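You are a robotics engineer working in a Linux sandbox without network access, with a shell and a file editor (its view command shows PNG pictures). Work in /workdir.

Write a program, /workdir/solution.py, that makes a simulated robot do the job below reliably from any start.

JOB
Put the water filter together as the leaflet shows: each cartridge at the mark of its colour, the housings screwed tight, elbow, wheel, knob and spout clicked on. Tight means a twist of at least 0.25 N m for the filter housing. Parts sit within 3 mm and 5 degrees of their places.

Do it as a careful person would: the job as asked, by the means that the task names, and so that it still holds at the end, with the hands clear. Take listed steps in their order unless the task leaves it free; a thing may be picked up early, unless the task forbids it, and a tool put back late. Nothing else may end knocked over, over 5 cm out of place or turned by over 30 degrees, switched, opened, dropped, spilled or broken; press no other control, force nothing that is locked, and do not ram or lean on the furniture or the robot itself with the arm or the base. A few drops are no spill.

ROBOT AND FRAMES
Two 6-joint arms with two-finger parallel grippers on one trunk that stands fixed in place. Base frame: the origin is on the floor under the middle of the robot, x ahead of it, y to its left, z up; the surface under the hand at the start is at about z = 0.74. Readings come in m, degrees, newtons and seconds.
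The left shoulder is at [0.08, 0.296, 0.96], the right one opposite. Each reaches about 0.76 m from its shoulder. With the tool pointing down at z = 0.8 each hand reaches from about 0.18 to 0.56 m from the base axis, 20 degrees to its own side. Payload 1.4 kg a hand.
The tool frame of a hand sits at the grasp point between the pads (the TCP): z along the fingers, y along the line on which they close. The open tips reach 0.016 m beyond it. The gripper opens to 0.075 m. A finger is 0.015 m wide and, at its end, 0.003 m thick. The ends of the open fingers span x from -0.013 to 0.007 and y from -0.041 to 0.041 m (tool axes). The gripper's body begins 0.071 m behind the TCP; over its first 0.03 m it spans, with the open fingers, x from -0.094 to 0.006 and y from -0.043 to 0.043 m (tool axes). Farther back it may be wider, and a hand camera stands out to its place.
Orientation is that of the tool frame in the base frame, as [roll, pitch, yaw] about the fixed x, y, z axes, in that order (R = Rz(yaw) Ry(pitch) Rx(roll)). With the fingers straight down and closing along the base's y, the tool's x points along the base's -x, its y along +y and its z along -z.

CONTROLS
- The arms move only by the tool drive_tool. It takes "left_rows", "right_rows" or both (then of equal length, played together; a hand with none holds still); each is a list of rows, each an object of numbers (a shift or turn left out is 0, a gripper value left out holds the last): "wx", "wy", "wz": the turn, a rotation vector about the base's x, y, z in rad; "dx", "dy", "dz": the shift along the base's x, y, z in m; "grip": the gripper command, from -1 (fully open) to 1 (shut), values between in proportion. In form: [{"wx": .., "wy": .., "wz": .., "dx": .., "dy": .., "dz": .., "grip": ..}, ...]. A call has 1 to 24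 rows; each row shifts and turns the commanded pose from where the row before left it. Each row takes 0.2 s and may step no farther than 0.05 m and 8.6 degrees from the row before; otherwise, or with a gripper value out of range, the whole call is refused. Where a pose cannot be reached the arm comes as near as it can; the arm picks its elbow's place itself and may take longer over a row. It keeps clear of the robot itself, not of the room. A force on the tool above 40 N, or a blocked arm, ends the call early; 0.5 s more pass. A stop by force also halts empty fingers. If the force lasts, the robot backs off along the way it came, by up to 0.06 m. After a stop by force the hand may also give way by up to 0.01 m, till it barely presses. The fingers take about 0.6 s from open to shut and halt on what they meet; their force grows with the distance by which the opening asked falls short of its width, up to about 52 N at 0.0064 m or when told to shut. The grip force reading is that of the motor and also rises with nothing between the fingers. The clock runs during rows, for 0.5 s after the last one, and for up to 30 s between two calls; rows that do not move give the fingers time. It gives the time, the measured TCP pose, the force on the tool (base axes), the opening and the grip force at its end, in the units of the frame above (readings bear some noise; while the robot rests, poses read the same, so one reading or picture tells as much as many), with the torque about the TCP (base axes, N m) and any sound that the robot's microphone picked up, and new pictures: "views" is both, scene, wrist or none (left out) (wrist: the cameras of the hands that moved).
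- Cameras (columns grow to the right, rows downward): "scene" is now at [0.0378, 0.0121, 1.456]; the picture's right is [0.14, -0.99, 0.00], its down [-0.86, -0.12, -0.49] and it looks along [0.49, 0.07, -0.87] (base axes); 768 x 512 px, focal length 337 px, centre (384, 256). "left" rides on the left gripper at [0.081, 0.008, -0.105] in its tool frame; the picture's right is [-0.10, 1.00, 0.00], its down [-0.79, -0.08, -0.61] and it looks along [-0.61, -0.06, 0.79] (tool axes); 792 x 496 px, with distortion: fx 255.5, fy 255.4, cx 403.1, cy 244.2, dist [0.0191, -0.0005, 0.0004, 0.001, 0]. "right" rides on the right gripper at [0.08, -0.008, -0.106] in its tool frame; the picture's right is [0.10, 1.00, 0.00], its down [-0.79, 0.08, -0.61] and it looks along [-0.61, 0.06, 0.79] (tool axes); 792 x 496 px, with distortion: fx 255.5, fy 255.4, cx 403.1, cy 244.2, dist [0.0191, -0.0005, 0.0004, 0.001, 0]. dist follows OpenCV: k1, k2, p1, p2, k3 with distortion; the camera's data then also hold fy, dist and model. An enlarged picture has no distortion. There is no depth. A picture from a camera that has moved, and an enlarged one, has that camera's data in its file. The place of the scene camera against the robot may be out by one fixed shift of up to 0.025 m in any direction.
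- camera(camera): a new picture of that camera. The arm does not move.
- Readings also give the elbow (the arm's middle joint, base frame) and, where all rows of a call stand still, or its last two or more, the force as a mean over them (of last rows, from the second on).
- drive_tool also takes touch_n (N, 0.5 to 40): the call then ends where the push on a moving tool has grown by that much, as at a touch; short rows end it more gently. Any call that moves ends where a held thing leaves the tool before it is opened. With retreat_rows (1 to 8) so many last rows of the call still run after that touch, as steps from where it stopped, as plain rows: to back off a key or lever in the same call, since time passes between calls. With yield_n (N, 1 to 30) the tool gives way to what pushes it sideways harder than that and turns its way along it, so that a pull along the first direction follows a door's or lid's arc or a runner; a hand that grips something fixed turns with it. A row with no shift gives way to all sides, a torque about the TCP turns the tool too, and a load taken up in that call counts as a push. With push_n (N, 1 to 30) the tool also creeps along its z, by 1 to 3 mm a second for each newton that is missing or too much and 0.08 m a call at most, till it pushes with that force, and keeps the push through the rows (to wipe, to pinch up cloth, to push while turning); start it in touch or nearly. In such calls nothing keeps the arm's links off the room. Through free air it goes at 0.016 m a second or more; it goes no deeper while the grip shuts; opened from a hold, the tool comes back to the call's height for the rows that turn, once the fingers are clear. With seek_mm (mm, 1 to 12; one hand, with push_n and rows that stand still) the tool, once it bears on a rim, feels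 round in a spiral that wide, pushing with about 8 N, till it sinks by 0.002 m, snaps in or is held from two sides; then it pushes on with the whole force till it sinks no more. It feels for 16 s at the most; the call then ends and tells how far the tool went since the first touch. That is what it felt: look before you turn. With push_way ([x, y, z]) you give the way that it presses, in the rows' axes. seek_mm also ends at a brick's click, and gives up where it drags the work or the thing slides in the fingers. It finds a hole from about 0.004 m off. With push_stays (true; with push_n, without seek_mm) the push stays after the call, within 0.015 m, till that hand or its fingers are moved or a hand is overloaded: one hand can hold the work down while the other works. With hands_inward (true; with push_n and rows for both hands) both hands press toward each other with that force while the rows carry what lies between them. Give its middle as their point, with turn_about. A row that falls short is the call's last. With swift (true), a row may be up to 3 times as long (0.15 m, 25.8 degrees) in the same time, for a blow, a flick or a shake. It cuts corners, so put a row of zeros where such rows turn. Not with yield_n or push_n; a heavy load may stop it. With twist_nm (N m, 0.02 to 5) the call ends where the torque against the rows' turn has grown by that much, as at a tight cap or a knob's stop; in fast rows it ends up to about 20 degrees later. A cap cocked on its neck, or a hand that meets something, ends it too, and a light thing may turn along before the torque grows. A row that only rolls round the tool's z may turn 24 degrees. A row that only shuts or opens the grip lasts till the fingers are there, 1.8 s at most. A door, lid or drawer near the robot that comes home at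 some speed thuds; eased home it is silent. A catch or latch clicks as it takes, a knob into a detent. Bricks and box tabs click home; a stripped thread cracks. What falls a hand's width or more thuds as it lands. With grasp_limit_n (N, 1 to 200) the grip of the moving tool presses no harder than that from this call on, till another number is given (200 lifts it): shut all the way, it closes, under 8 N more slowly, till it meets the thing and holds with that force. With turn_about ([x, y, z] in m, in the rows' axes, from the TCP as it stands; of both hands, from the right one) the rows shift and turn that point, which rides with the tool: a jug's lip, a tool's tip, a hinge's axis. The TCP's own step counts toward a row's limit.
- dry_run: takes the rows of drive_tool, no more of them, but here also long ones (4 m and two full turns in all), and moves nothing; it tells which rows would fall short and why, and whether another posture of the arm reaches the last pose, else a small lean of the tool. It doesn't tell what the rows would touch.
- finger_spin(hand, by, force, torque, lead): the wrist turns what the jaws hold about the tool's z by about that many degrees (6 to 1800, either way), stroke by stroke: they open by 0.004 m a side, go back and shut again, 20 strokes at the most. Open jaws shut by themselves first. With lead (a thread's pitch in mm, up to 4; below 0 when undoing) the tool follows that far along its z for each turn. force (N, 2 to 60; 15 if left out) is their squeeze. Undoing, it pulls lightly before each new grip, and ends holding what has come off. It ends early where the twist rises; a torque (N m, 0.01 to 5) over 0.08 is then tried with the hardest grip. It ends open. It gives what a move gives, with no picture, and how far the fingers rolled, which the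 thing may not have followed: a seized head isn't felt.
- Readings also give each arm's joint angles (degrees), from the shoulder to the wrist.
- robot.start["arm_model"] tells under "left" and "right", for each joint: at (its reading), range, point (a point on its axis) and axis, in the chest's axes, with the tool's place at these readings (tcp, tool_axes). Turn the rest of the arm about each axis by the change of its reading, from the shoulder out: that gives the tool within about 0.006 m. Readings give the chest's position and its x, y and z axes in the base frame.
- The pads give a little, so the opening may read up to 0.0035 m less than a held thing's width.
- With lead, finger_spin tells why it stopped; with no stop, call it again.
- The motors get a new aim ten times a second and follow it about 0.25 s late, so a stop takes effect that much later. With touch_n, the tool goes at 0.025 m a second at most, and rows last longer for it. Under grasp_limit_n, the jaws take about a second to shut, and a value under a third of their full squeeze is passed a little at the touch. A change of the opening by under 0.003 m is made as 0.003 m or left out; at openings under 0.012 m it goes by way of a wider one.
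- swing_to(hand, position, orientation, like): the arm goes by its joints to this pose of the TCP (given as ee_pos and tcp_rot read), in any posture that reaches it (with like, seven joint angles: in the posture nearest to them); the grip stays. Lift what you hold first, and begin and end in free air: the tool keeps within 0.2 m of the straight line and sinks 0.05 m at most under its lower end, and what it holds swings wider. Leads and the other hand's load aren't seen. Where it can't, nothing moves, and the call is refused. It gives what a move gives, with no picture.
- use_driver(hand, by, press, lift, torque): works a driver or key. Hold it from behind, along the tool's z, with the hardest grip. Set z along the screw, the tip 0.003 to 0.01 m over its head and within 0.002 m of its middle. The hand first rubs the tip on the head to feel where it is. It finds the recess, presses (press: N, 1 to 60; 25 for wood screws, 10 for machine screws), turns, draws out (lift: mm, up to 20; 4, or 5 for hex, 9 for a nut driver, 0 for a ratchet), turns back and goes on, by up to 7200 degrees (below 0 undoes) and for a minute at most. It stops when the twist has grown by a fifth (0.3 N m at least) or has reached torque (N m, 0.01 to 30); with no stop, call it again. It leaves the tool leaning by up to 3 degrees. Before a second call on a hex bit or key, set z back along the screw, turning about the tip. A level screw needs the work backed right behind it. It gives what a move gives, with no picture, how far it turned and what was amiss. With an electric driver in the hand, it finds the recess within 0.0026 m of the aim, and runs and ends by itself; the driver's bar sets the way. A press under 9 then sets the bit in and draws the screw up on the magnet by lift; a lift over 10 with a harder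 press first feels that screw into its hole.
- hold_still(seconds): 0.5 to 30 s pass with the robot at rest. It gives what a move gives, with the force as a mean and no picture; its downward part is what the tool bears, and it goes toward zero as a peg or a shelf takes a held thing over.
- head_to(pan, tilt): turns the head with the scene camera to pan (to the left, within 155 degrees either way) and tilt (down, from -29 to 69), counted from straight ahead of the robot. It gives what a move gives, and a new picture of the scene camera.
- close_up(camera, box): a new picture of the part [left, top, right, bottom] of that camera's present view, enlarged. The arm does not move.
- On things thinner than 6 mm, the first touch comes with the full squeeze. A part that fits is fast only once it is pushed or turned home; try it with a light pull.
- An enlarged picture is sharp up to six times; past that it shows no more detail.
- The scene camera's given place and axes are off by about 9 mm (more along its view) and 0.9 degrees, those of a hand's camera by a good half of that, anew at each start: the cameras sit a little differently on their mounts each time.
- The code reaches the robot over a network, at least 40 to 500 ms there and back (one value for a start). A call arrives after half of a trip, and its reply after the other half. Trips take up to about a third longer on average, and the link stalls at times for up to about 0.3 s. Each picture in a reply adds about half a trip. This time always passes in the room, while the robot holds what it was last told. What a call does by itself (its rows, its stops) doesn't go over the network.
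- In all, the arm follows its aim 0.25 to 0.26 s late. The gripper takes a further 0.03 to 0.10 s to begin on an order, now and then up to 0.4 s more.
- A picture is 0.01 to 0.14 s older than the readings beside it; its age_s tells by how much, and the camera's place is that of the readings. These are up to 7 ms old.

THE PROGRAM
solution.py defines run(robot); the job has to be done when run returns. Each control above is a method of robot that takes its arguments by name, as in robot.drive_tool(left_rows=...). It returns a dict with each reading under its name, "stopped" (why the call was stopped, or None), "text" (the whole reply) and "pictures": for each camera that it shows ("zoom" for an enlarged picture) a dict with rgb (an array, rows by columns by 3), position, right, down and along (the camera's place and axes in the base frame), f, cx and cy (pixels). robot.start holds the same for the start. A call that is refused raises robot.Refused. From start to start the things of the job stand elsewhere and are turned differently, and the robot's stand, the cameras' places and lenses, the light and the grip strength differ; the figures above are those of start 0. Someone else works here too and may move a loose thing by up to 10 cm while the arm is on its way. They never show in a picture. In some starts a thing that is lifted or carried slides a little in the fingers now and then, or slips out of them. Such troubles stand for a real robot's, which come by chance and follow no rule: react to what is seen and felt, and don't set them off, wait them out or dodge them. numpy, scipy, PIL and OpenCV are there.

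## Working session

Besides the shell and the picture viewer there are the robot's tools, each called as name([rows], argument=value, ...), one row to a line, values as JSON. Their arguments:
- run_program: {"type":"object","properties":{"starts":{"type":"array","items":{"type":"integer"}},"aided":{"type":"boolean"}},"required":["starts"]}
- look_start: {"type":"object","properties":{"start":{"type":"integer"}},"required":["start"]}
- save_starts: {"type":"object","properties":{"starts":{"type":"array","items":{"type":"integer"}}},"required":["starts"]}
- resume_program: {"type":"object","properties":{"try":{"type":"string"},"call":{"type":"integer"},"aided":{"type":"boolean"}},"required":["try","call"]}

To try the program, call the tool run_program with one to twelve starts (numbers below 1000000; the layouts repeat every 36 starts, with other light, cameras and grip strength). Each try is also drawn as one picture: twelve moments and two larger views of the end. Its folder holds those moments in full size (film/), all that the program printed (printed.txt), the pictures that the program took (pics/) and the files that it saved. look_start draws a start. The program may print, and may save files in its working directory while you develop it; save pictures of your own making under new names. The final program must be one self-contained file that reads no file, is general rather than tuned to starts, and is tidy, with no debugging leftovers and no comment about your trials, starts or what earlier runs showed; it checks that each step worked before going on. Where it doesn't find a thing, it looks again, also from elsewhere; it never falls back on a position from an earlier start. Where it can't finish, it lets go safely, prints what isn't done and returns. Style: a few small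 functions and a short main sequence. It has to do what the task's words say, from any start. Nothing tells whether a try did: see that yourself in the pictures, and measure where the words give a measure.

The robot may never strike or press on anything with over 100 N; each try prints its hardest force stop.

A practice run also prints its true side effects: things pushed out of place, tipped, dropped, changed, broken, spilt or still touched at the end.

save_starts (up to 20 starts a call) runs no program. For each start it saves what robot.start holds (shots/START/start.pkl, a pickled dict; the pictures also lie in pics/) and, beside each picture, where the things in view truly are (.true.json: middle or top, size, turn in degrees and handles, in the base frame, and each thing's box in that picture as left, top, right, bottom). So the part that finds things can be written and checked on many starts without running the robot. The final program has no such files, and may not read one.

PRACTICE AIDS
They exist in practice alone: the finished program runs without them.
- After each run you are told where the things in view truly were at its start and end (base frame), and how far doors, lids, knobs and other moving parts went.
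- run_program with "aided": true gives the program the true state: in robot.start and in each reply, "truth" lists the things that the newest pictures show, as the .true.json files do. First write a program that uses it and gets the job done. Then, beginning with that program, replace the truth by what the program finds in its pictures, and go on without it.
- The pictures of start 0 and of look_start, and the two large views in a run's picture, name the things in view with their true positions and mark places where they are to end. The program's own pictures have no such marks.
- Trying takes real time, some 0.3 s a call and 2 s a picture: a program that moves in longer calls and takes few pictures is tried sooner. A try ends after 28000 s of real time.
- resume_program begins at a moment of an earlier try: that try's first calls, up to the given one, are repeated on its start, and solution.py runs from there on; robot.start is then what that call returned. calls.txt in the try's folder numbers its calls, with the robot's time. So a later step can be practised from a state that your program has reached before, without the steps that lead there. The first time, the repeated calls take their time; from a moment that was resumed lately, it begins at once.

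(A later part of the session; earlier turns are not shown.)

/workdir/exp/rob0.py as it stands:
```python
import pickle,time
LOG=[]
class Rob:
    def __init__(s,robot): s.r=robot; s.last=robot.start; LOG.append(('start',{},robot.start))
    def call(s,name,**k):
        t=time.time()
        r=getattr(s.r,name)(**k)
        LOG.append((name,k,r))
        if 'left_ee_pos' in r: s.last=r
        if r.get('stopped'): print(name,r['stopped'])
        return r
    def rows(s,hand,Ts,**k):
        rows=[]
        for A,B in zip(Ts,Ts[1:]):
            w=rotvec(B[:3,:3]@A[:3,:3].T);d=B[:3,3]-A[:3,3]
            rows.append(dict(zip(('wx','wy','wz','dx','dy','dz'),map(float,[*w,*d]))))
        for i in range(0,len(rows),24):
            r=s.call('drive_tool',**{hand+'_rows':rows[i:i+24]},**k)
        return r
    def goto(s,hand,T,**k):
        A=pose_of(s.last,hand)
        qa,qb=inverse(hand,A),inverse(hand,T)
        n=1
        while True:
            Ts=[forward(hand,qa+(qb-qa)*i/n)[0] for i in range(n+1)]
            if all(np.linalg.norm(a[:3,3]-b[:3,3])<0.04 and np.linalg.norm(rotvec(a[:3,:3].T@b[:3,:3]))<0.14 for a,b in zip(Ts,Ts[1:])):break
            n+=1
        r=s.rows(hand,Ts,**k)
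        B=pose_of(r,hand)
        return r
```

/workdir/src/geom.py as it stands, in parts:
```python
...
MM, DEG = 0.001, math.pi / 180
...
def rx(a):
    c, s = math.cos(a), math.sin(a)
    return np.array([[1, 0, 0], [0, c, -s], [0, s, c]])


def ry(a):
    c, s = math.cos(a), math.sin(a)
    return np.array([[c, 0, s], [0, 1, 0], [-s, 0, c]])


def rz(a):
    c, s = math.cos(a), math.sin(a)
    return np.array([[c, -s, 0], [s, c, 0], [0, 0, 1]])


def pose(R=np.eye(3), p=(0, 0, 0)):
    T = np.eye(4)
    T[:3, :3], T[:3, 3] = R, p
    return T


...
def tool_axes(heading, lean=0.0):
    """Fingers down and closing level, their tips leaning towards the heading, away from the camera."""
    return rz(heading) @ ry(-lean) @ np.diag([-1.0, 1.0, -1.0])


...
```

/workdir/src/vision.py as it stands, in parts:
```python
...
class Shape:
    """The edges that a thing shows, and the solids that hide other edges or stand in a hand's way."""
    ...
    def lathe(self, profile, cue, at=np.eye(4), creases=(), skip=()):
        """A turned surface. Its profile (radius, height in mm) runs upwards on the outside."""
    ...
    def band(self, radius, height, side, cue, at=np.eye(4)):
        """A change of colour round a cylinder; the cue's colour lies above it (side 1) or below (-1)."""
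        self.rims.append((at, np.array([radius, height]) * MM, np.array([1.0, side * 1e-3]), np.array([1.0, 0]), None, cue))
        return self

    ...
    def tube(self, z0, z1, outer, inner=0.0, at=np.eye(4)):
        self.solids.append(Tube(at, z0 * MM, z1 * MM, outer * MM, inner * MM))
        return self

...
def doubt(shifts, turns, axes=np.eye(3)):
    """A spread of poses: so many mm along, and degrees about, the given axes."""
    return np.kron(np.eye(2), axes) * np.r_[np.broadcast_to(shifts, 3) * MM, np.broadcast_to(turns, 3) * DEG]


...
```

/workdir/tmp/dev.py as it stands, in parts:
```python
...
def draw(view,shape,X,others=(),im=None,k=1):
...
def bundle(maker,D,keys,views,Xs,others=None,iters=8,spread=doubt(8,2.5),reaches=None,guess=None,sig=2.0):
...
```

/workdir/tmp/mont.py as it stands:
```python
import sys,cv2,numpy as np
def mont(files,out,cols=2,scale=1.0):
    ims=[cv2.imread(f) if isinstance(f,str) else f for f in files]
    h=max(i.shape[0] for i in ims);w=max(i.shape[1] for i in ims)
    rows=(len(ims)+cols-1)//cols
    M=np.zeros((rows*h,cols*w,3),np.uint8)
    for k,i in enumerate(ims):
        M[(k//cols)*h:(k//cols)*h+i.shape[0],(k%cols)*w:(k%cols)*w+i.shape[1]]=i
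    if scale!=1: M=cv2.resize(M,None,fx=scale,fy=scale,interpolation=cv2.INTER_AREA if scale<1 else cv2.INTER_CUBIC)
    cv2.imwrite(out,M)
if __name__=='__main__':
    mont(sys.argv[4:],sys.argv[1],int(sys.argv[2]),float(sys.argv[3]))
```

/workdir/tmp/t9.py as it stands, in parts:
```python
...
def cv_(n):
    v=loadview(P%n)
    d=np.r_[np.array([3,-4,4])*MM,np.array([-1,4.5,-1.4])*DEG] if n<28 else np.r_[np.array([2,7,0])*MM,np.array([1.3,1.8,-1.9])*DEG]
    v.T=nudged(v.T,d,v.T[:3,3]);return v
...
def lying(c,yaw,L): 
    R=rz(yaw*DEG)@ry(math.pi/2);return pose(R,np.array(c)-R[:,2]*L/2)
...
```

View /workdir/tmp/m.png

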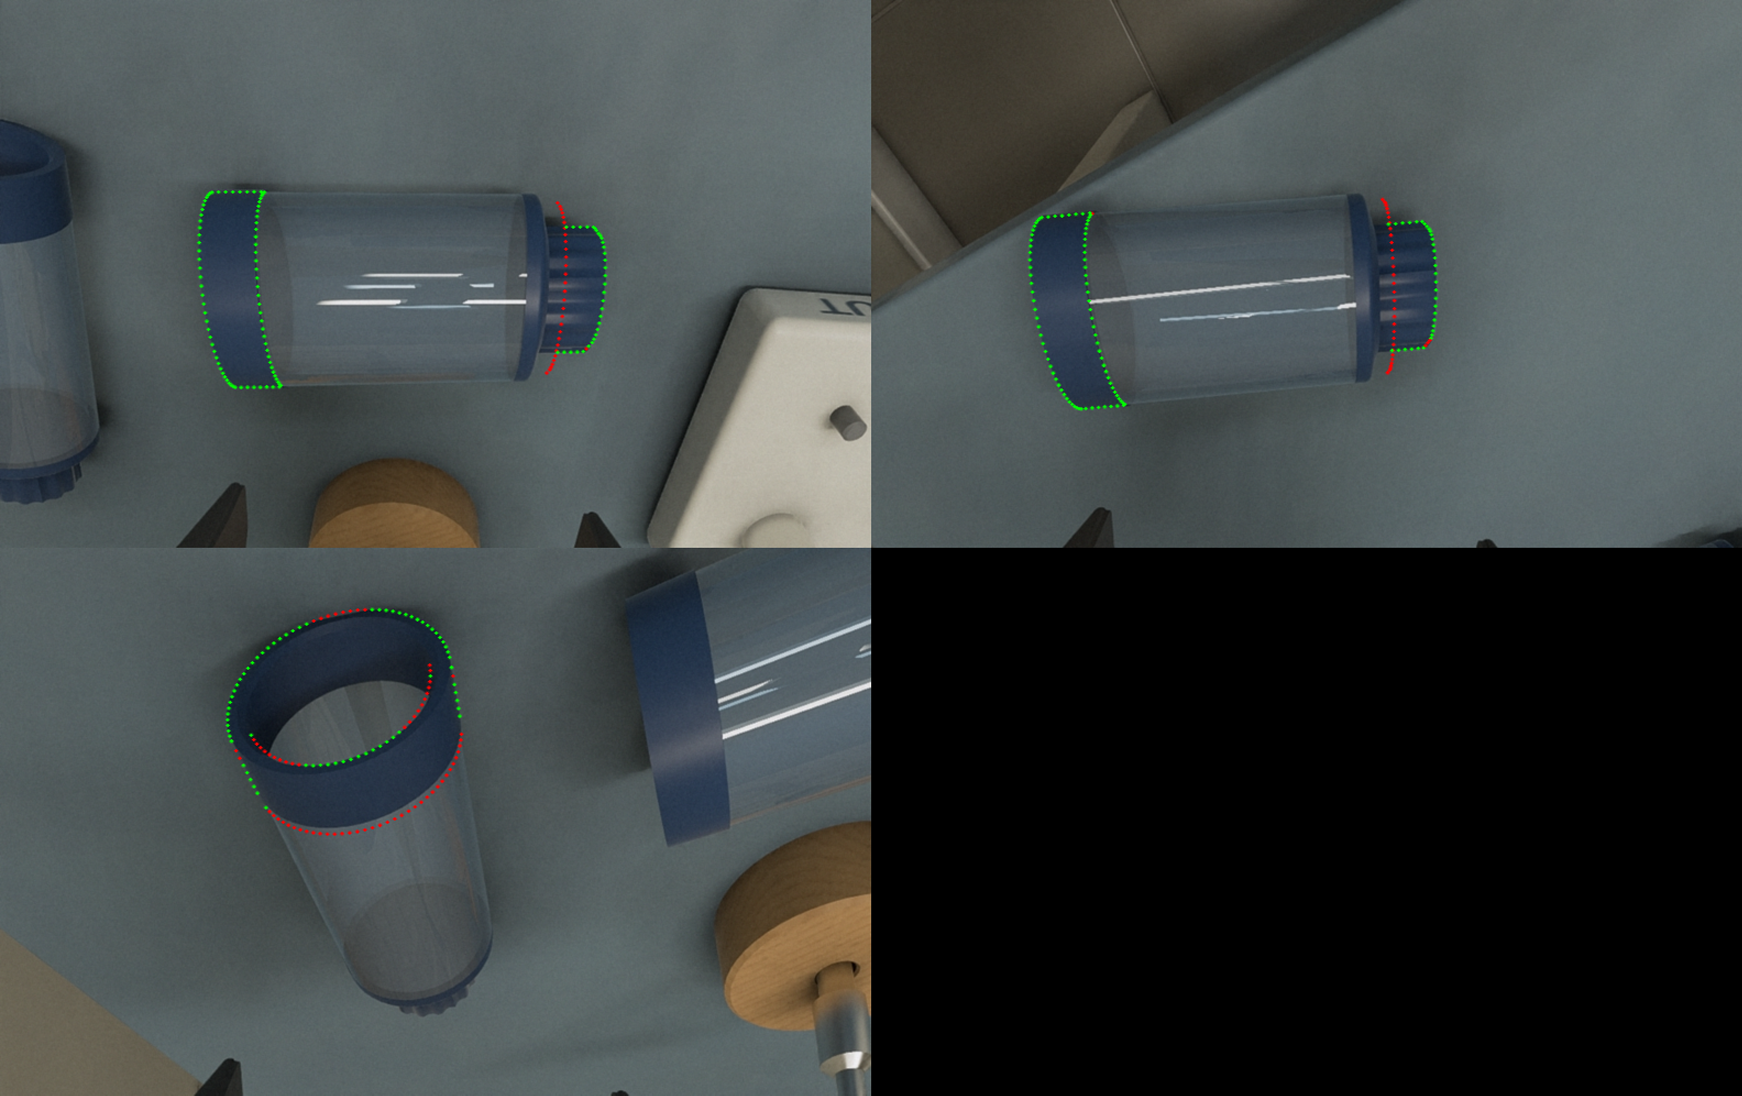

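```bash
cd /workdir && cat > tmp/t10.py <<'EOF'
exec(open('/workdir/tmp/t9.py').read().split("if __name__")[0])
def housing(D):
    s=Shape();r=D['r'];h=D['ch'];sh=D['sh'];st=D['st'];cr=D['cr'];L=D['L'];c=D['c'];c2=D['c2']
    s.lathe([(D['ri'],h),(D['ri'],0),(r,0),(r,h),(D['rw'],h)],BLUE,skip=(3,)).band(r,h,-1,BLUE)
    s.lathe([(D['rw'],h),(D['rw'],sh)],ANY)
    s.lathe([(D['rs'],sh),(D['rs'],st-c2),(D['rs']-c2,st),(cr,st),(cr,L-c),(cr-c,L),(0,L)],BLUE).band(D['rs'],sh,1,BLUE)
    s.tube(0,st-c2,min(r,D['rw'],D['rs'])).tube(st,L-c,cr)
    return s
H=dict(r=28.6,ri=24,ch=16,rw=28.3,sh=95,st=101,rs=28.5,cr=18.5,L=120,c=1.5,c2=1.5)
vs=[cv_(n) for n in (18,20,22)];Xs=[]
for v,(c,yaw) in zip(vs,[((.475,-.373,.768),94),((.256,-.481,.768),69),((.5,-.515,.768),-9)]):
    fs=[Fit(housing(H),X,[v],np.array(c),doubt(8,4)) for X in (lying(c,yaw,.12),lying(c,yaw+180,.12))]
    print([f.share for f in fs]);Xs.append(max(fs,key=lambda f:f.share).X)
H,Xs=bundle(housing,H,['r','ri','ch','rw','sh','st','rs','cr','c','c2'],vs,Xs,reaches=[8,6,5,4,3,2,2,2])
ims=[draw(v,housing(H),X) for v,X in zip(vs,Xs)]
# elbow
def elbow(D):
    s=Shape();r=D['r'];L=D['L'];c=D['c'];b=D['b'];bc=D['bc']
    s.lathe([(b,10),(b,bc),(b+bc,0),(r,0),(r,L-c),(r-c,L),(0,L)],ANY,creases={1:ANY,3:ANY}).tube(0,L-c,r)
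    at=pose(ry(math.pi/2),(0,0,D['az']*MM))
    s.lathe([(D['ar'],6),(D['ar'],D['al']),(D['tr'],D['al']),(D['tr'],D['tl']),(D['hr'],D['tl']),(D['hr'],D['tl']-2)],ANY,at,creases={4:LIGHT}).tube(0,D['al'],D['ar'],at=at).tube(0,D['tl'],D['tr'],at=at)
    return s
E=dict(r=9.5,L=34,c=1.2,b=5,bc=1.3,az=24,ar=7.8,al=20.5,tr=6.5,tl=24.5,hr=3.5)
vs=[cv_(n) for n in (30,33,35)];Xs=[]
c=np.array([.435,.301,.749])
for v in vs:
    best=None
    for yaw in range(80,440,90):
      for fl in (0,math.pi):
        R=rz(yaw*DEG)@rx(fl)@rx(math.pi/2);X=pose(R,c-R@[.0075,0,.017])
        f=Fit(elbow(E),X,[v],c,doubt(6,5))
        if best is None or f.share>best[0].share:best=(f,yaw,fl)
    print(best[0].share,best[1:],best[0].X[:3]);Xs.append(best[0].X)
E,Xs=bundle(elbow,E,['r','c','b','bc','az','ar','al','tr','tl','hr'],vs,Xs,reaches=[8,6,5,4,3,2,2,2],spread=doubt(8,5))
ims+=[draw(v,elbow(E),X) for v,X in zip(vs,Xs)]
mont(ims,'/workdir/tmp/m.png',3,0.8)
EOF
python tmp/t10.py
```

```text
[0.7061855670103093, 0.5212765957446809]
[0.7046632124352331, 0.13963963963963963]
[0.6530612244897959, 0.4514285714285714]
share [0.81 0.83 0.82]
r=29.29(0.09), ri=26.93(0.19), ch=16.21(0.08), rw=28.46(0.06), sh=94.60(0.13), st=99.98(0.16), rs=27.88(0.12), cr=18.80(0.09), c=1.86(0.33), c2=1.89(0.28)
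0.5294117647058824 (260, 3.141592653589793) [[-0.18  0.01  0.98  0.42]
 [-0.98 -0.   -0.18  0.32]
 [ 0.   -1.    0.01  0.75]]
0.73224043715847 (260, 3.141592653589793) [[-0.17 -0.01  0.98  0.42]
 [-0.98  0.04 -0.17  0.32]
 [-0.04 -1.   -0.02  0.75]]
0.5915492957746479 (260, 3.141592653589793) [[-0.19  0.    0.98  0.43]
 [-0.98  0.01 -0.19  0.32]
 [-0.01 -1.   -0.    0.75]]
share [0.65 0.85 0.83]
r=9.44(0.03), c=1.85(0.13), b=5.07(1.41), bc=1.37(1.41), az=24.91(0.08), ar=7.97(0.03), al=19.78(0.06), tr=6.42(0.04), tl=23.78(0.07), hr=3.40(0.05)
```

View /workdir/tmp/m.png

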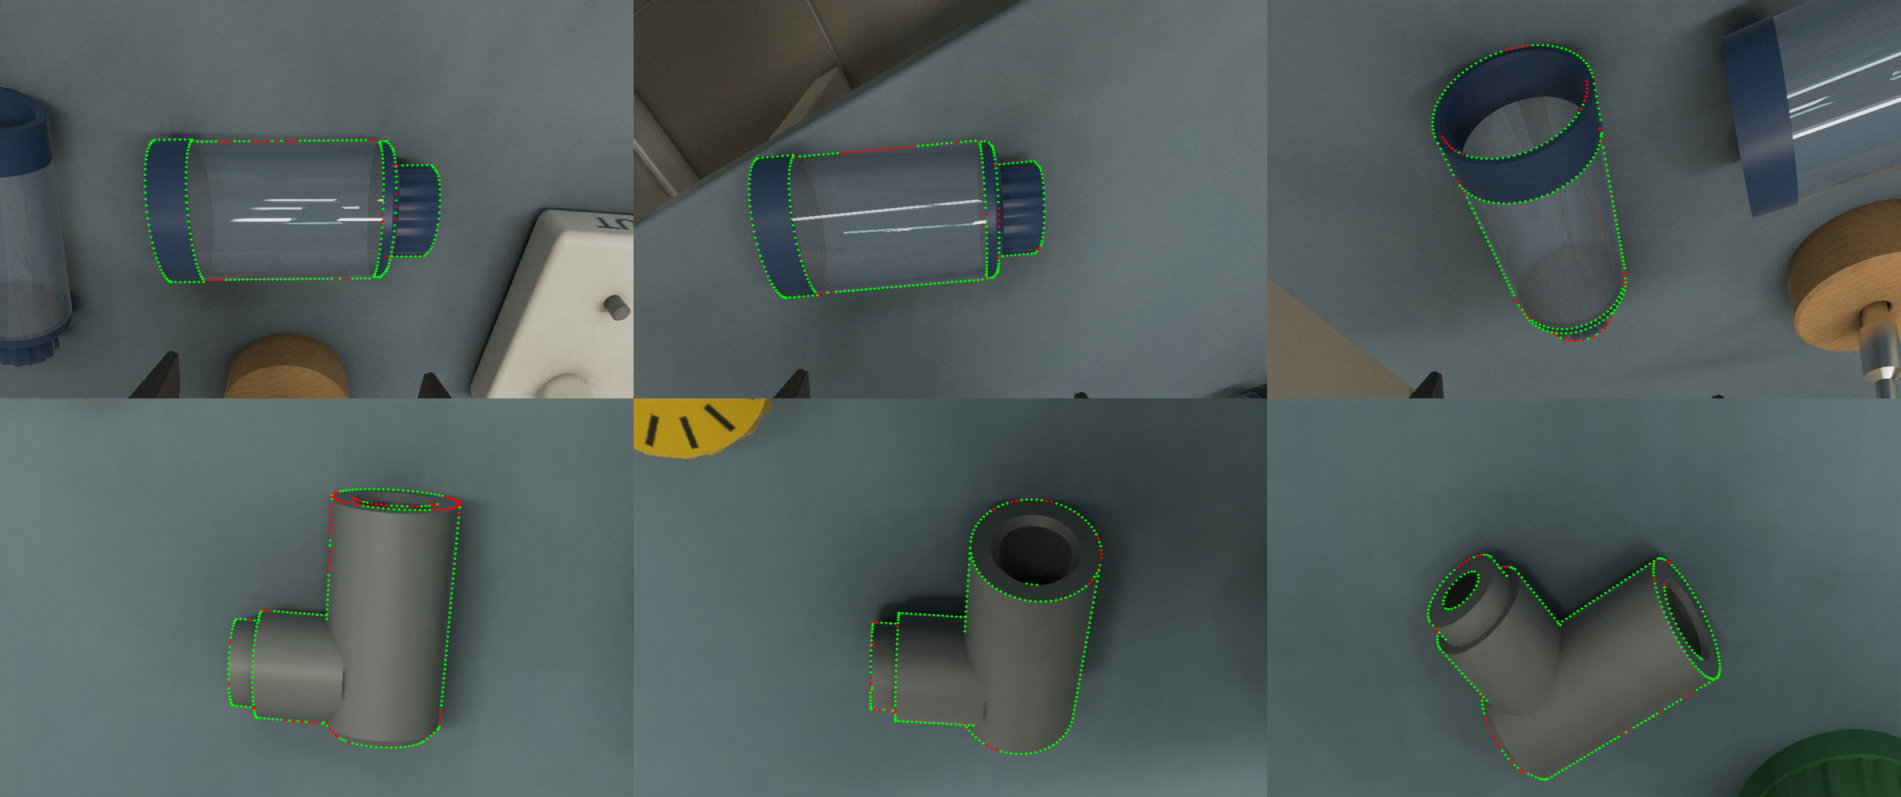

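```bash
cd /workdir && cat > tmp/t11.py <<'EOF'
exec(open('/workdir/tmp/t9.py').read().split("if __name__")[0])
ims=[]
def go(maker,D,keys,n,c,sp=doubt(6,1.0)):
    v=cv_(n);X=pose(p=c);f=Fit(maker(D),X,[v],np.array(c),sp);print(f.share,f.X[:3,3])
    D,Xs=bundle(maker,D,keys,[v],[f.X],reaches=[8,6,5,4,3,2,2,2],spread=sp,guess=[X]);ims.append(draw(v,maker(D),Xs[0]));print(Xs[0][:3,3])
def ring(D): return Shape().lathe([(D['ri'],D['h']),(D['ri'],0),(D['r'],0),(D['r'],D['h']),(D['ri'],D['h']),(D['ri'],0)],RED).tube(0,D['h'],D['r'],D['ri'])
go(ring,dict(r=29,ri=25,h=4),['ri','h'],15,(.285,-.119,.754))
def cart(D):
    r,R,e,b=D['r'],D['R'],D['e'],D['b']
    return Shape().lathe([(0,0),(R,0),(R,e),(r,e),(r,90-e),(R,90-e),(R,90),(b+D['bc'],90),(b,90-D['bc']),(b,80)],LIGHT,creases={8:LIGHT}).tube(0,90,r).tube(90-e,90,R,b+1)
go(cart,dict(r=17.7,R=18.5,e=7,b=6,bc=2),['r','e','b','bc'],40,(.398,.162,.74))
def wheel(D):
    r,h,c=D['r'],D['h'],D['c']
    return Shape().lathe([(0,0),(r,0),(r,h-c),(D['rt'],h),(0,h)],YELLOW,creases={3:ANY}).tube(0,h-c,r)
go(wheel,dict(r=13.7,h=13,c=1,rt=12.5),['h','c','rt'],38,(.381,.269,.74))
def knob(D):
    r,h,c=D['r'],D['h'],D['c']
    return Shape().lathe([(0,0),(r,0),(r,h-c),(D['rt'],h),(0,h)],DARK,creases={3:ANY}).tube(0,h-c,r)
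go(knob,dict(r=14.7,h=22,c=1,rt=13.5),['h','c','rt'],13,(.314,-.235,.74))
mont(ims,'/workdir/tmp/m.png',2,1)
EOF
python tmp/t11.py; python tmp/mont.py tmp/m2.png 3 0.8 runs/004_start3/pics/00[4-9]_zoom.png runs/004_start3/pics/01[0-5]_zoom.png
```

```text
0.7989130434782609 [ 0.28 -0.11  0.75]
share [0.95]
ri=24.50(0.07), h=2.65(0.15)
[ 0.28 -0.12  0.76]
0.3032258064516129 [0.4  0.16 0.74]
share [0.29]
r=17.90(0.14), e=5.67(0.84), b=5.26(1.52), bc=1.26(1.52)
[0.4  0.16 0.74]
0.5392670157068062 [0.38 0.28 0.74]
share [0.47]
h=13.29(0.20), c=1.89(0.23), rt=12.55(0.06)
[0.38 0.28 0.74]
0.6645161290322581 [ 0.31 -0.24  0.73]
share [0.63]
h=21.36(0.45), c=1.24(0.25), rt=13.43(0.08)
[ 0.31 -0.24  0.73]
```

View /workdir/tmp/m.png

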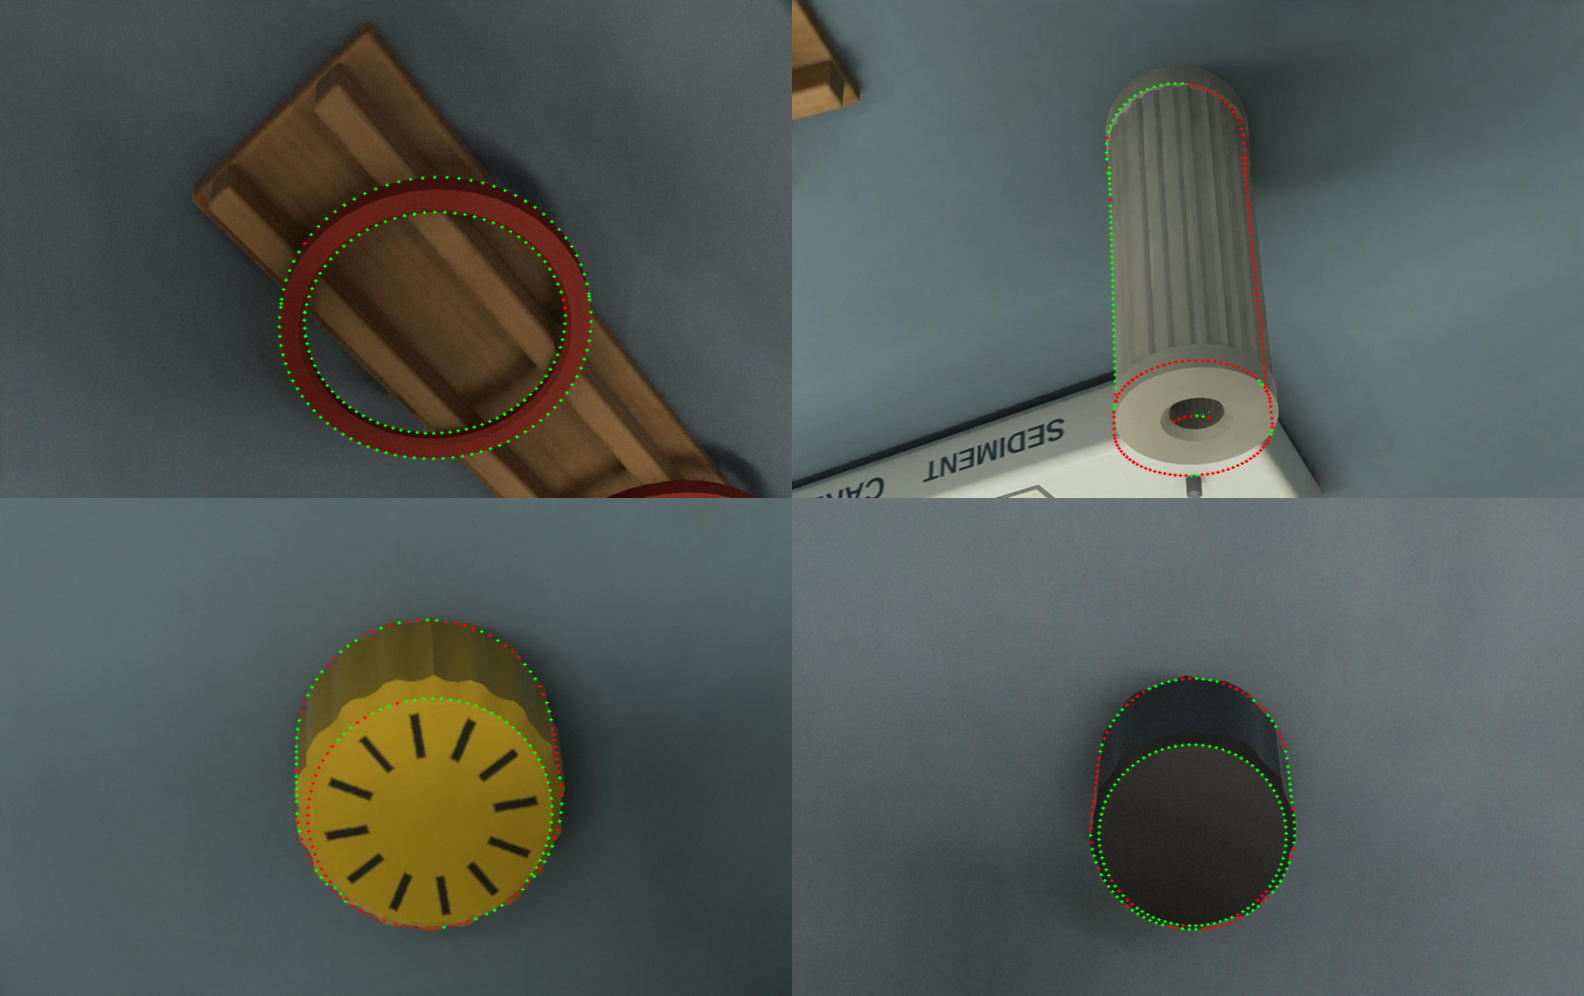

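View /workdir/tmp/m2.png

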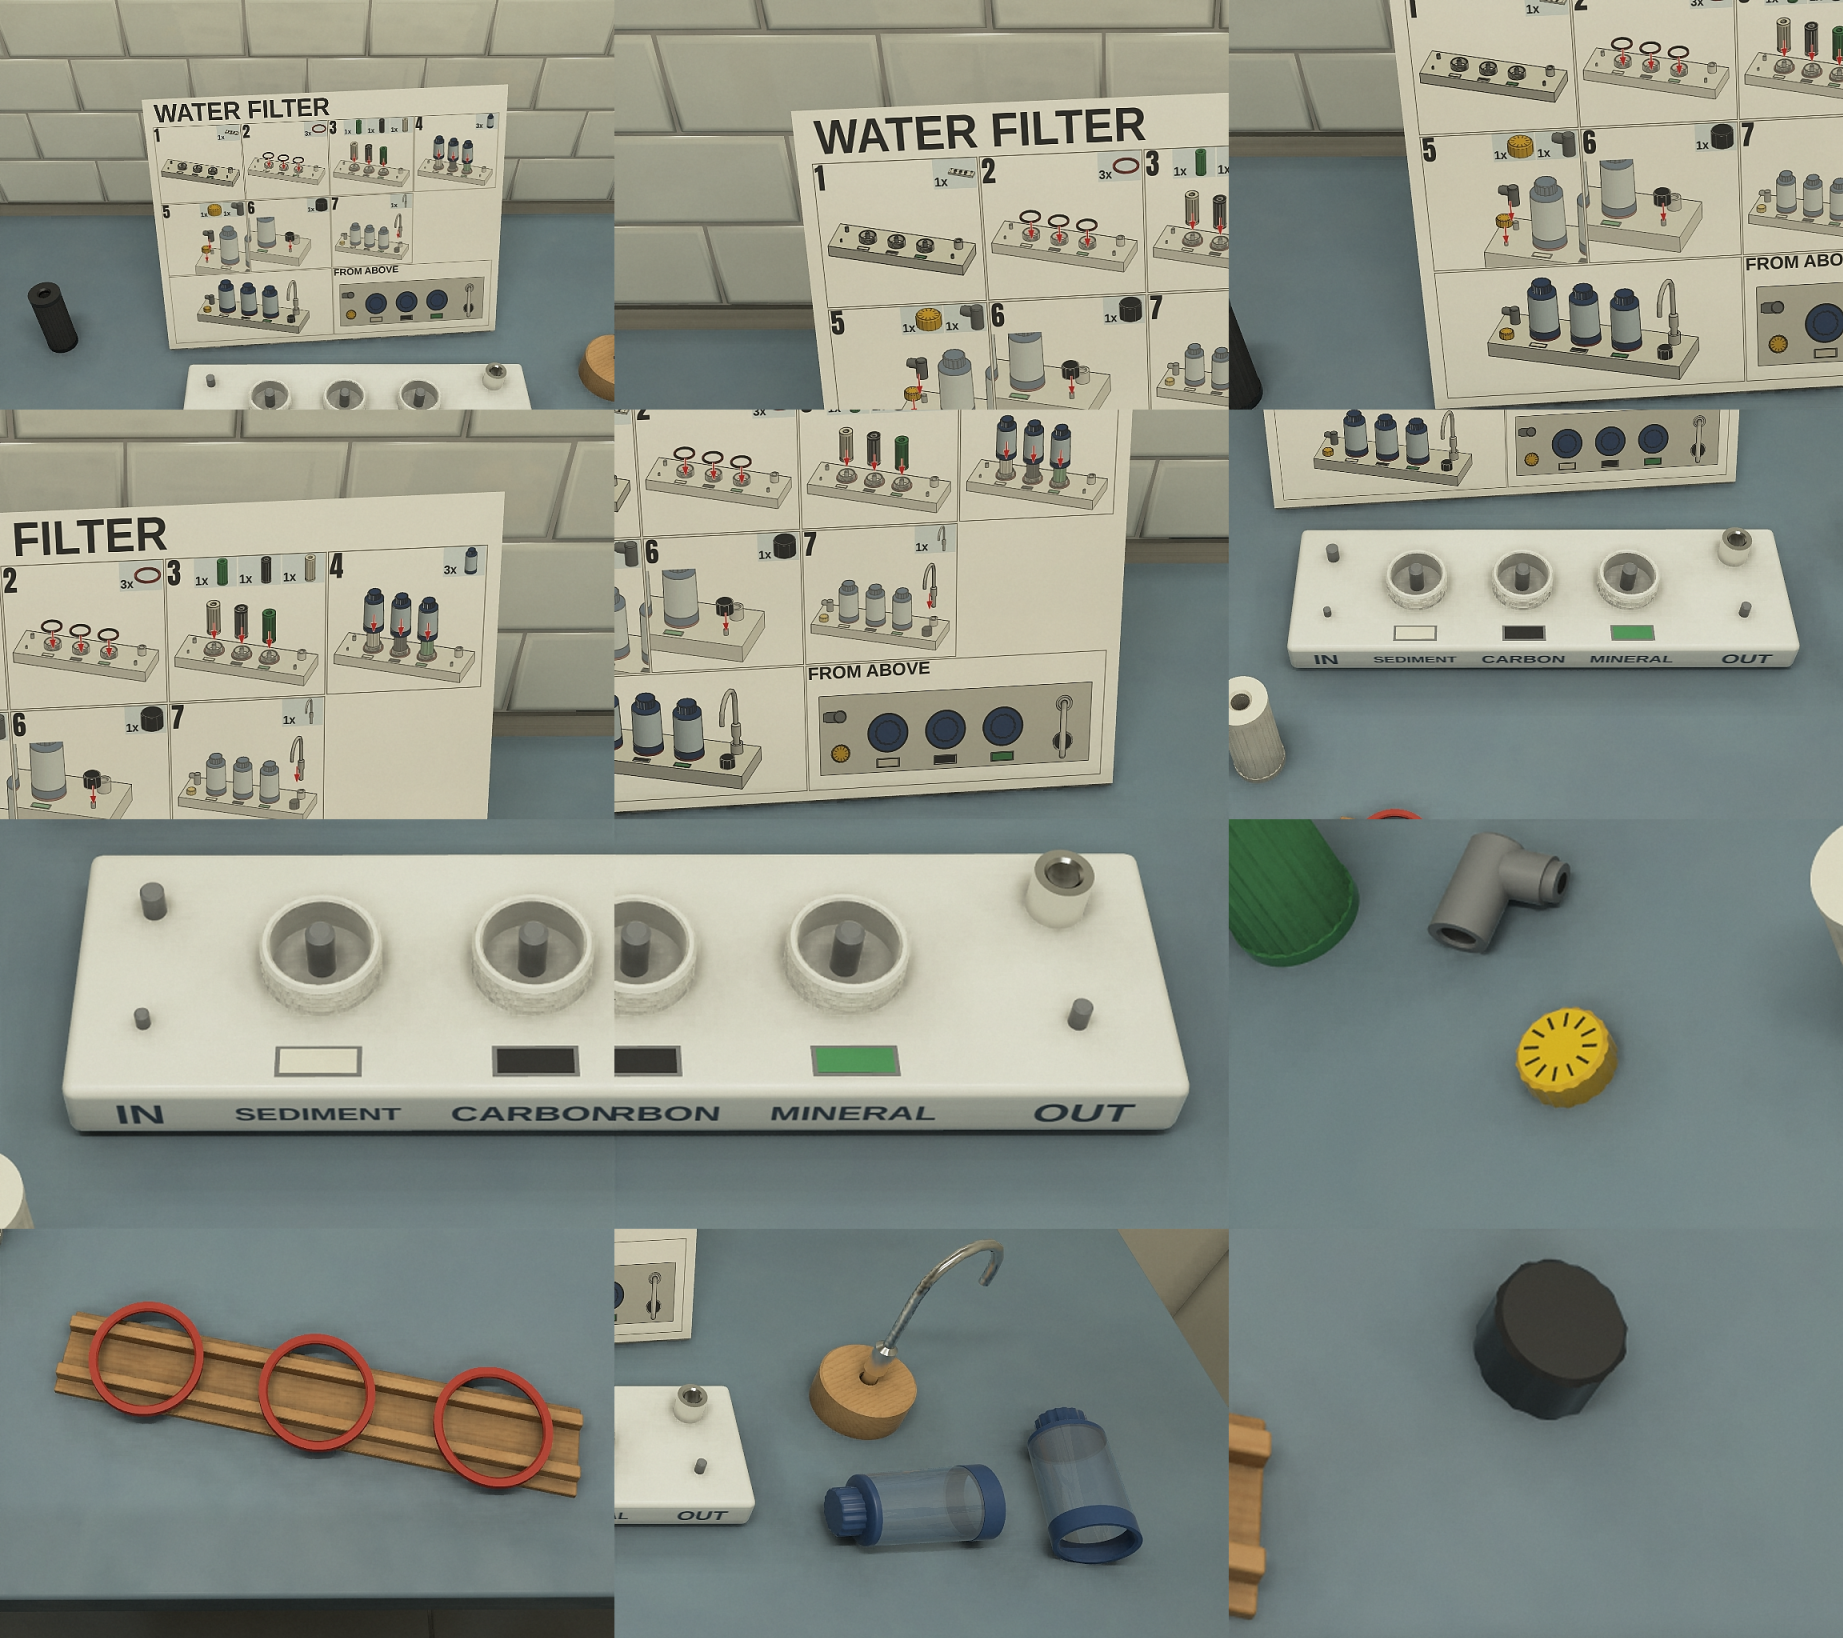

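```bash
cd /workdir
cat > exp/e5.py <<'EOF'
def run(robot):
    R=Rob(robot);rng=np.random.default_rng(1)
    R.goto('left',pose(tool_axes(1.4),(0.12,0.58,0.98)))
    h='right'
    R.goto(h,pose(tool_axes(0.3,0.7),(0.45,-0.15,0.97)))
    for i in range(40):
        s=[0.5,1,2,4,10][i%5]
        d=rng.normal(size=3)*s*MM;w=rng.normal(size=3)*s*0.25*DEG
        row=dict(zip(('wx','wy','wz','dx','dy','dz'),map(float,[*w,*d])))
        r=R.call('drive_tool',right_rows=[row]+[{}]*(0 if i%2 else 2))
        if i%8==0: R.call('hold_still',seconds=2)
    print(r['text'],list(r))
    pickle.dump(LOG,open('log.pkl','wb'))
EOF
cat src/geom.py exp/rob0.py exp/e5.py > solution.py; cat tmp/t6.py; python tmp/t4.py | grep -A1 'sag+base'
```

```text
exec(open('/workdir/tmp/dev.py').read())
def jac(h,q):
    T,P,A=forward(h,q);return np.vstack([np.cross(A,T[:3,3]-P).T,A.T])
for f in sys.argv[1:]:
  LOG=pickle.load(open(f,'rb'))
  cmd={h:pose_of(LOG[0][2],h) for h in SIDE};last=LOG[0][2]
  for name,k,r in LOG[1:]:
    for h in SIDE:
        if h+'_rows' in k:
            for row in k[h+'_rows']:
                cmd[h]=nudged(cmd[h],np.array([row.get(a,0) for a in 'dx dy dz wx wy wz'.split()]),cmd[h][:3,3])
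            T=pose_of(r,h);q=inverse(h,T);qc=inverse(h,cmd[h])
            tau=jac(h,q).T@np.r_[r.get(h+'_mean force',r[h+'_ft_force']),r[h+'_ft_torque']]
            print(h[0],'move',np.round((q-inverse(h,pose_of(last,h)))/DEG,0),'err',(q-qc)/DEG,'tau',tau)
    if 'left_ee_pos' in r: last=r
off+mount+sag+base rms [0.56 0.65 0.36 0.07 0.08 0.11] 
    [ 0.64 -0.78  1.29  0.32 -1.4   1.95  3.53 -1.25 -0.36 -0.17  0.37  0.35 -0.    0.08 -0.03  0.51  1.1   0.02  4.13 -2.52  1.61  0.17 -0.7   0.02]
--
off+mount+sag+base rms [0.48 0.57 0.65 0.12 0.24 0.12] 
    [ 0.42 -1.25  0.5   4.45 -0.16  2.4   0.54 -0.12 -5.74 -0.69  0.25  0.05  0.    0.14 -0.18  0.95  1.57 -0.   16.65 -3.67 -4.04 -0.47 -0.5   0.01]
```

run_program(starts=[3,5])

```text
start 3: the program ran to its end; ended at 66 s after 47 calls; force stops 0; side effects: none; picture: runs/009_start3/film.png
truly, at the start (base frame, m): filter base middle [0.534, -0.054, 0.769], turned -90.0 degrees; sealing ring middle [0.321, 0.057, 0.756], turned -102.0 degrees; sediment cartridge middle [0.398, 0.162, 0.785], turned -159.0 degrees; sealing ring middle [0.303, -0.031, 0.756], turned -102.0 degrees; carbon cartridge middle [0.658, 0.319, 0.785], turned 18.0 degrees; sealing ring middle [0.285, -0.119, 0.756], turned -102.0 degrees; mineral cartridge middle [0.434, 0.369, 0.785], turned 78.0 degrees; filter housing middle [0.475, -0.373, 0.768], turned 94.0 degrees; filter housing middle [0.256, -0.481, 0.768], turned 69.0 degrees; filter housing middle [0.5, -0.515, 0.768], turned -9.0 degrees; inlet elbow middle [0.435, 0.301, 0.749], turned 80.0 degrees; month wheel middle [0.381, 0.269, 0.746], turned -148.0 degrees; flow knob middle [0.314, -0.235, 0.751], turned -50.0 degrees; swan neck spout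 middle [0.617, -0.413, 0.829], turned 25.0 degrees; seal rest middle [0.303, -0.031, 0.747], turned -102.0 degrees; spout block middle [0.599, -0.374, 0.757], turned -65.0 degrees
truly, at the end (base frame, m): filter base middle [0.534, -0.054, 0.769], turned -90.0 degrees; sealing ring middle [0.321, 0.057, 0.756], turned -102.0 degrees; sediment cartridge middle [0.398, 0.162, 0.785], turned -159.0 degrees; sealing ring middle [0.303, -0.031, 0.756], turned -102.0 degrees; carbon cartridge middle [0.658, 0.319, 0.785], turned 18.0 degrees; sealing ring middle [0.285, -0.119, 0.756], turned -102.0 degrees; mineral cartridge middle [0.434, 0.369, 0.785], turned 78.0 degrees; filter housing middle [0.475, -0.373, 0.768], turned 94.0 degrees; filter housing middle [0.256, -0.481, 0.768], turned 69.0 degrees; filter housing middle [0.5, -0.515, 0.768], turned -9.0 degrees; inlet elbow middle [0.435, 0.301, 0.749], turned 80.0 degrees; month wheel middle [0.381, 0.269, 0.746], turned -148.0 degrees; flow knob middle [0.314, -0.235, 0.751], turned -50.0 degrees; swan neck spout middle [0.617, -0.413, 0.829], turned 25.0 degrees; seal rest middle [0.303, -0.031, 0.747], turned -102.0 degrees; spout block middle [0.599, -0.374, 0.757], turned -65.0 degrees
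time_s: 65.5
left_ee_pos: [0.12, 0.5802, 0.9797]
left_tcp_rot: [179.9, 0.1, -99.9]
left_ft_force: [-0.8, -1.2, 0.1]
left_ft_torque: [0.03, 0.01, 0.02]
left_gripper_width: 0.075
left_gripper_force: 0.1
left_joint angles: [-78.1, 12.6, 0.0, 90.6, 76.7, 90.1, 2.0]
left_elbow: [0.076, 0.376, 1.218]
right_ee_pos: [0.423, -0.184, 0.9278]
right_tcp_rot: [171.3, 48.7, -172.7]
right_ft_force: [-0.5, 0.2, 1.4]
right_ft_torque: [-0.06, 0.04, -0.01]
right_gripper_width: 0.075
right_gripper_force: 0.0
right_joint angles: [16.2, -4.7, 0.0, 133.2, 2.2, 88.0, 5.9]
right_elbow: [0.0589, -0.3003, 1.2231]
right joints allow a turn about the tool's z of: [110.0, -130.0]
chest position: [-0.0001, 0.0001, 0.9599]
chest axes: [[1.0, 0.0, 0.0], [0.0, 1.0, 0.0], [0.0, 0.0, 1.0]]
head pan, tilt: [-8.7, 60.7] ['stopped', 'text', 'time_s', 'left_ee_pos', 'left_tcp_rot', 'left_ft_force', 'left_ft_torque', 'left_gripper_width', 'left_gripper_force', 'left_joint angles', 'left_elbow', 'right_ee_pos', 'right_tcp_rot', 'right_ft_force', 'right_ft_torque', 'right_gripper_width', 'right_gripper_force', 'right_joint angles', 'right_elbow', "right joints allow a turn about the tool's z of", 'chest position', 'chest axes', 'head pan, tilt', 'pictures']

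start 5: the program ran to its end; ended at 59 s after 47 calls; force stops 0; side effects: none; picture: runs/009_start5/film.png
truly, at the start (base frame, m): filter base middle [0.591, -0.002, 0.769], turned -75.0 degrees; sealing ring middle [0.407, 0.125, 0.756], turned -92.0 degrees; sediment cartridge middle [0.698, 0.33, 0.785], turned -166.0 degrees; sealing ring middle [0.404, 0.035, 0.756], turned -92.0 degrees; carbon cartridge middle [0.688, 0.443, 0.785], turned -141.0 degrees; sealing ring middle [0.4, -0.055, 0.756], turned -92.0 degrees; mineral cartridge middle [0.478, 0.399, 0.785], turned -86.0 degrees; filter housing middle [0.542, -0.295, 0.8], turned -87.0 degrees; filter housing middle [0.38, -0.418, 0.768], turned -161.0 degrees; filter housing middle [0.51, -0.431, 0.768], turned -70.0 degrees; inlet elbow middle [0.65, 0.269, 0.749], turned -35.0 degrees; month wheel middle [0.436, 0.317, 0.746], turned 10.0 degrees; flow knob middle [0.397, -0.254, 0.751], turned -50.0 degrees; swan neck spout middle [0.646, -0.32, 0.829], turned -36.0 degrees; seal rest middle [0.404, 0.035, 0.747], turned -92.0 degrees
truly, at the end (base frame, m): filter base middle [0.591, -0.002, 0.769], turned -75.0 degrees; sealing ring middle [0.407, 0.125, 0.756], turned -92.0 degrees; sediment cartridge middle [0.698, 0.33, 0.785], turned -166.0 degrees; sealing ring middle [0.404, 0.035, 0.756], turned -92.0 degrees; carbon cartridge middle [0.688, 0.443, 0.785], turned -141.0 degrees; sealing ring middle [0.4, -0.055, 0.756], turned -92.0 degrees; mineral cartridge middle [0.478, 0.399, 0.785], turned -86.0 degrees; filter housing middle [0.542, -0.295, 0.8], turned -87.0 degrees; filter housing middle [0.38, -0.418, 0.768], turned -161.0 degrees;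 filter housing middle [0.51, -0.431, 0.768], turned -70.0 degrees; inlet elbow middle [0.65, 0.269, 0.749], turned -35.0 degrees; month wheel middle [0.436, 0.317, 0.746], turned 10.0 degrees; flow knob middle [0.397, -0.254, 0.751], turned -50.0 degrees; swan neck spout middle [0.646, -0.32, 0.829], turned -36.0 degrees; seal rest middle [0.404, 0.035, 0.747], turned -92.0 degrees; spout block middle [0.671, -0.286, 0.757], turned -126.0 degrees
time_s: 58.5
left_ee_pos: [0.1192, 0.5794, 0.9807]
left_tcp_rot: [179.9, 0.2, -100.0]
left_ft_force: [-0.3, 0.4, 0.5]
left_ft_torque: [-0.01, 0.02, 0.0]
left_gripper_width: 0.0752
left_gripper_force: 0.1
left_joint angles: [-78.3, 12.4, 0.0, 90.7, 76.8, 90.1, 1.8]
left_elbow: [0.076, 0.3749, 1.2179]
right_ee_pos: [0.4229, -0.1829, 0.9294]
right_tcp_rot: [170.9, 48.5, -172.8]
right_ft_force: [-1.0, -0.4, 1.4]
right_ft_torque: [-0.05, 0.03, 0.03]
right_gripper_width: 0.0752
right_gripper_force: 0.1
right_joint angles: [16.2, -4.7, 0.0, 132.6, 3.0, 87.6, 5.9]
right_elbow: [0.0589, -0.3, 1.2229]
right joints allow a turn about the tool's z of: [110.0, -130.0]
chest position: [0.0, 0.0002, 0.9601]
chest axes: [[1.0, 0.0, 0.0], [0.0, 1.0, 0.0], [0.0, 0.0, 1.0]]
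head pan, tilt: [-8.1, 54.7] ['stopped', 'text', 'time_s', 'left_ee_pos', 'left_tcp_rot', 'left_ft_force', 'left_ft_torque', 'left_gripper_width', 'left_gripper_force', 'left_joint angles', 'left_elbow', 'right_ee_pos', 'right_tcp_rot', 'right_ft_force', 'right_ft_torque', 'right_gripper_width', 'right_gripper_force', 'right_joint angles', 'right_elbow', "right joints allow a turn about the tool's z of", 'chest position', 'chest axes', 'head pan, tilt', 'pictures']
```

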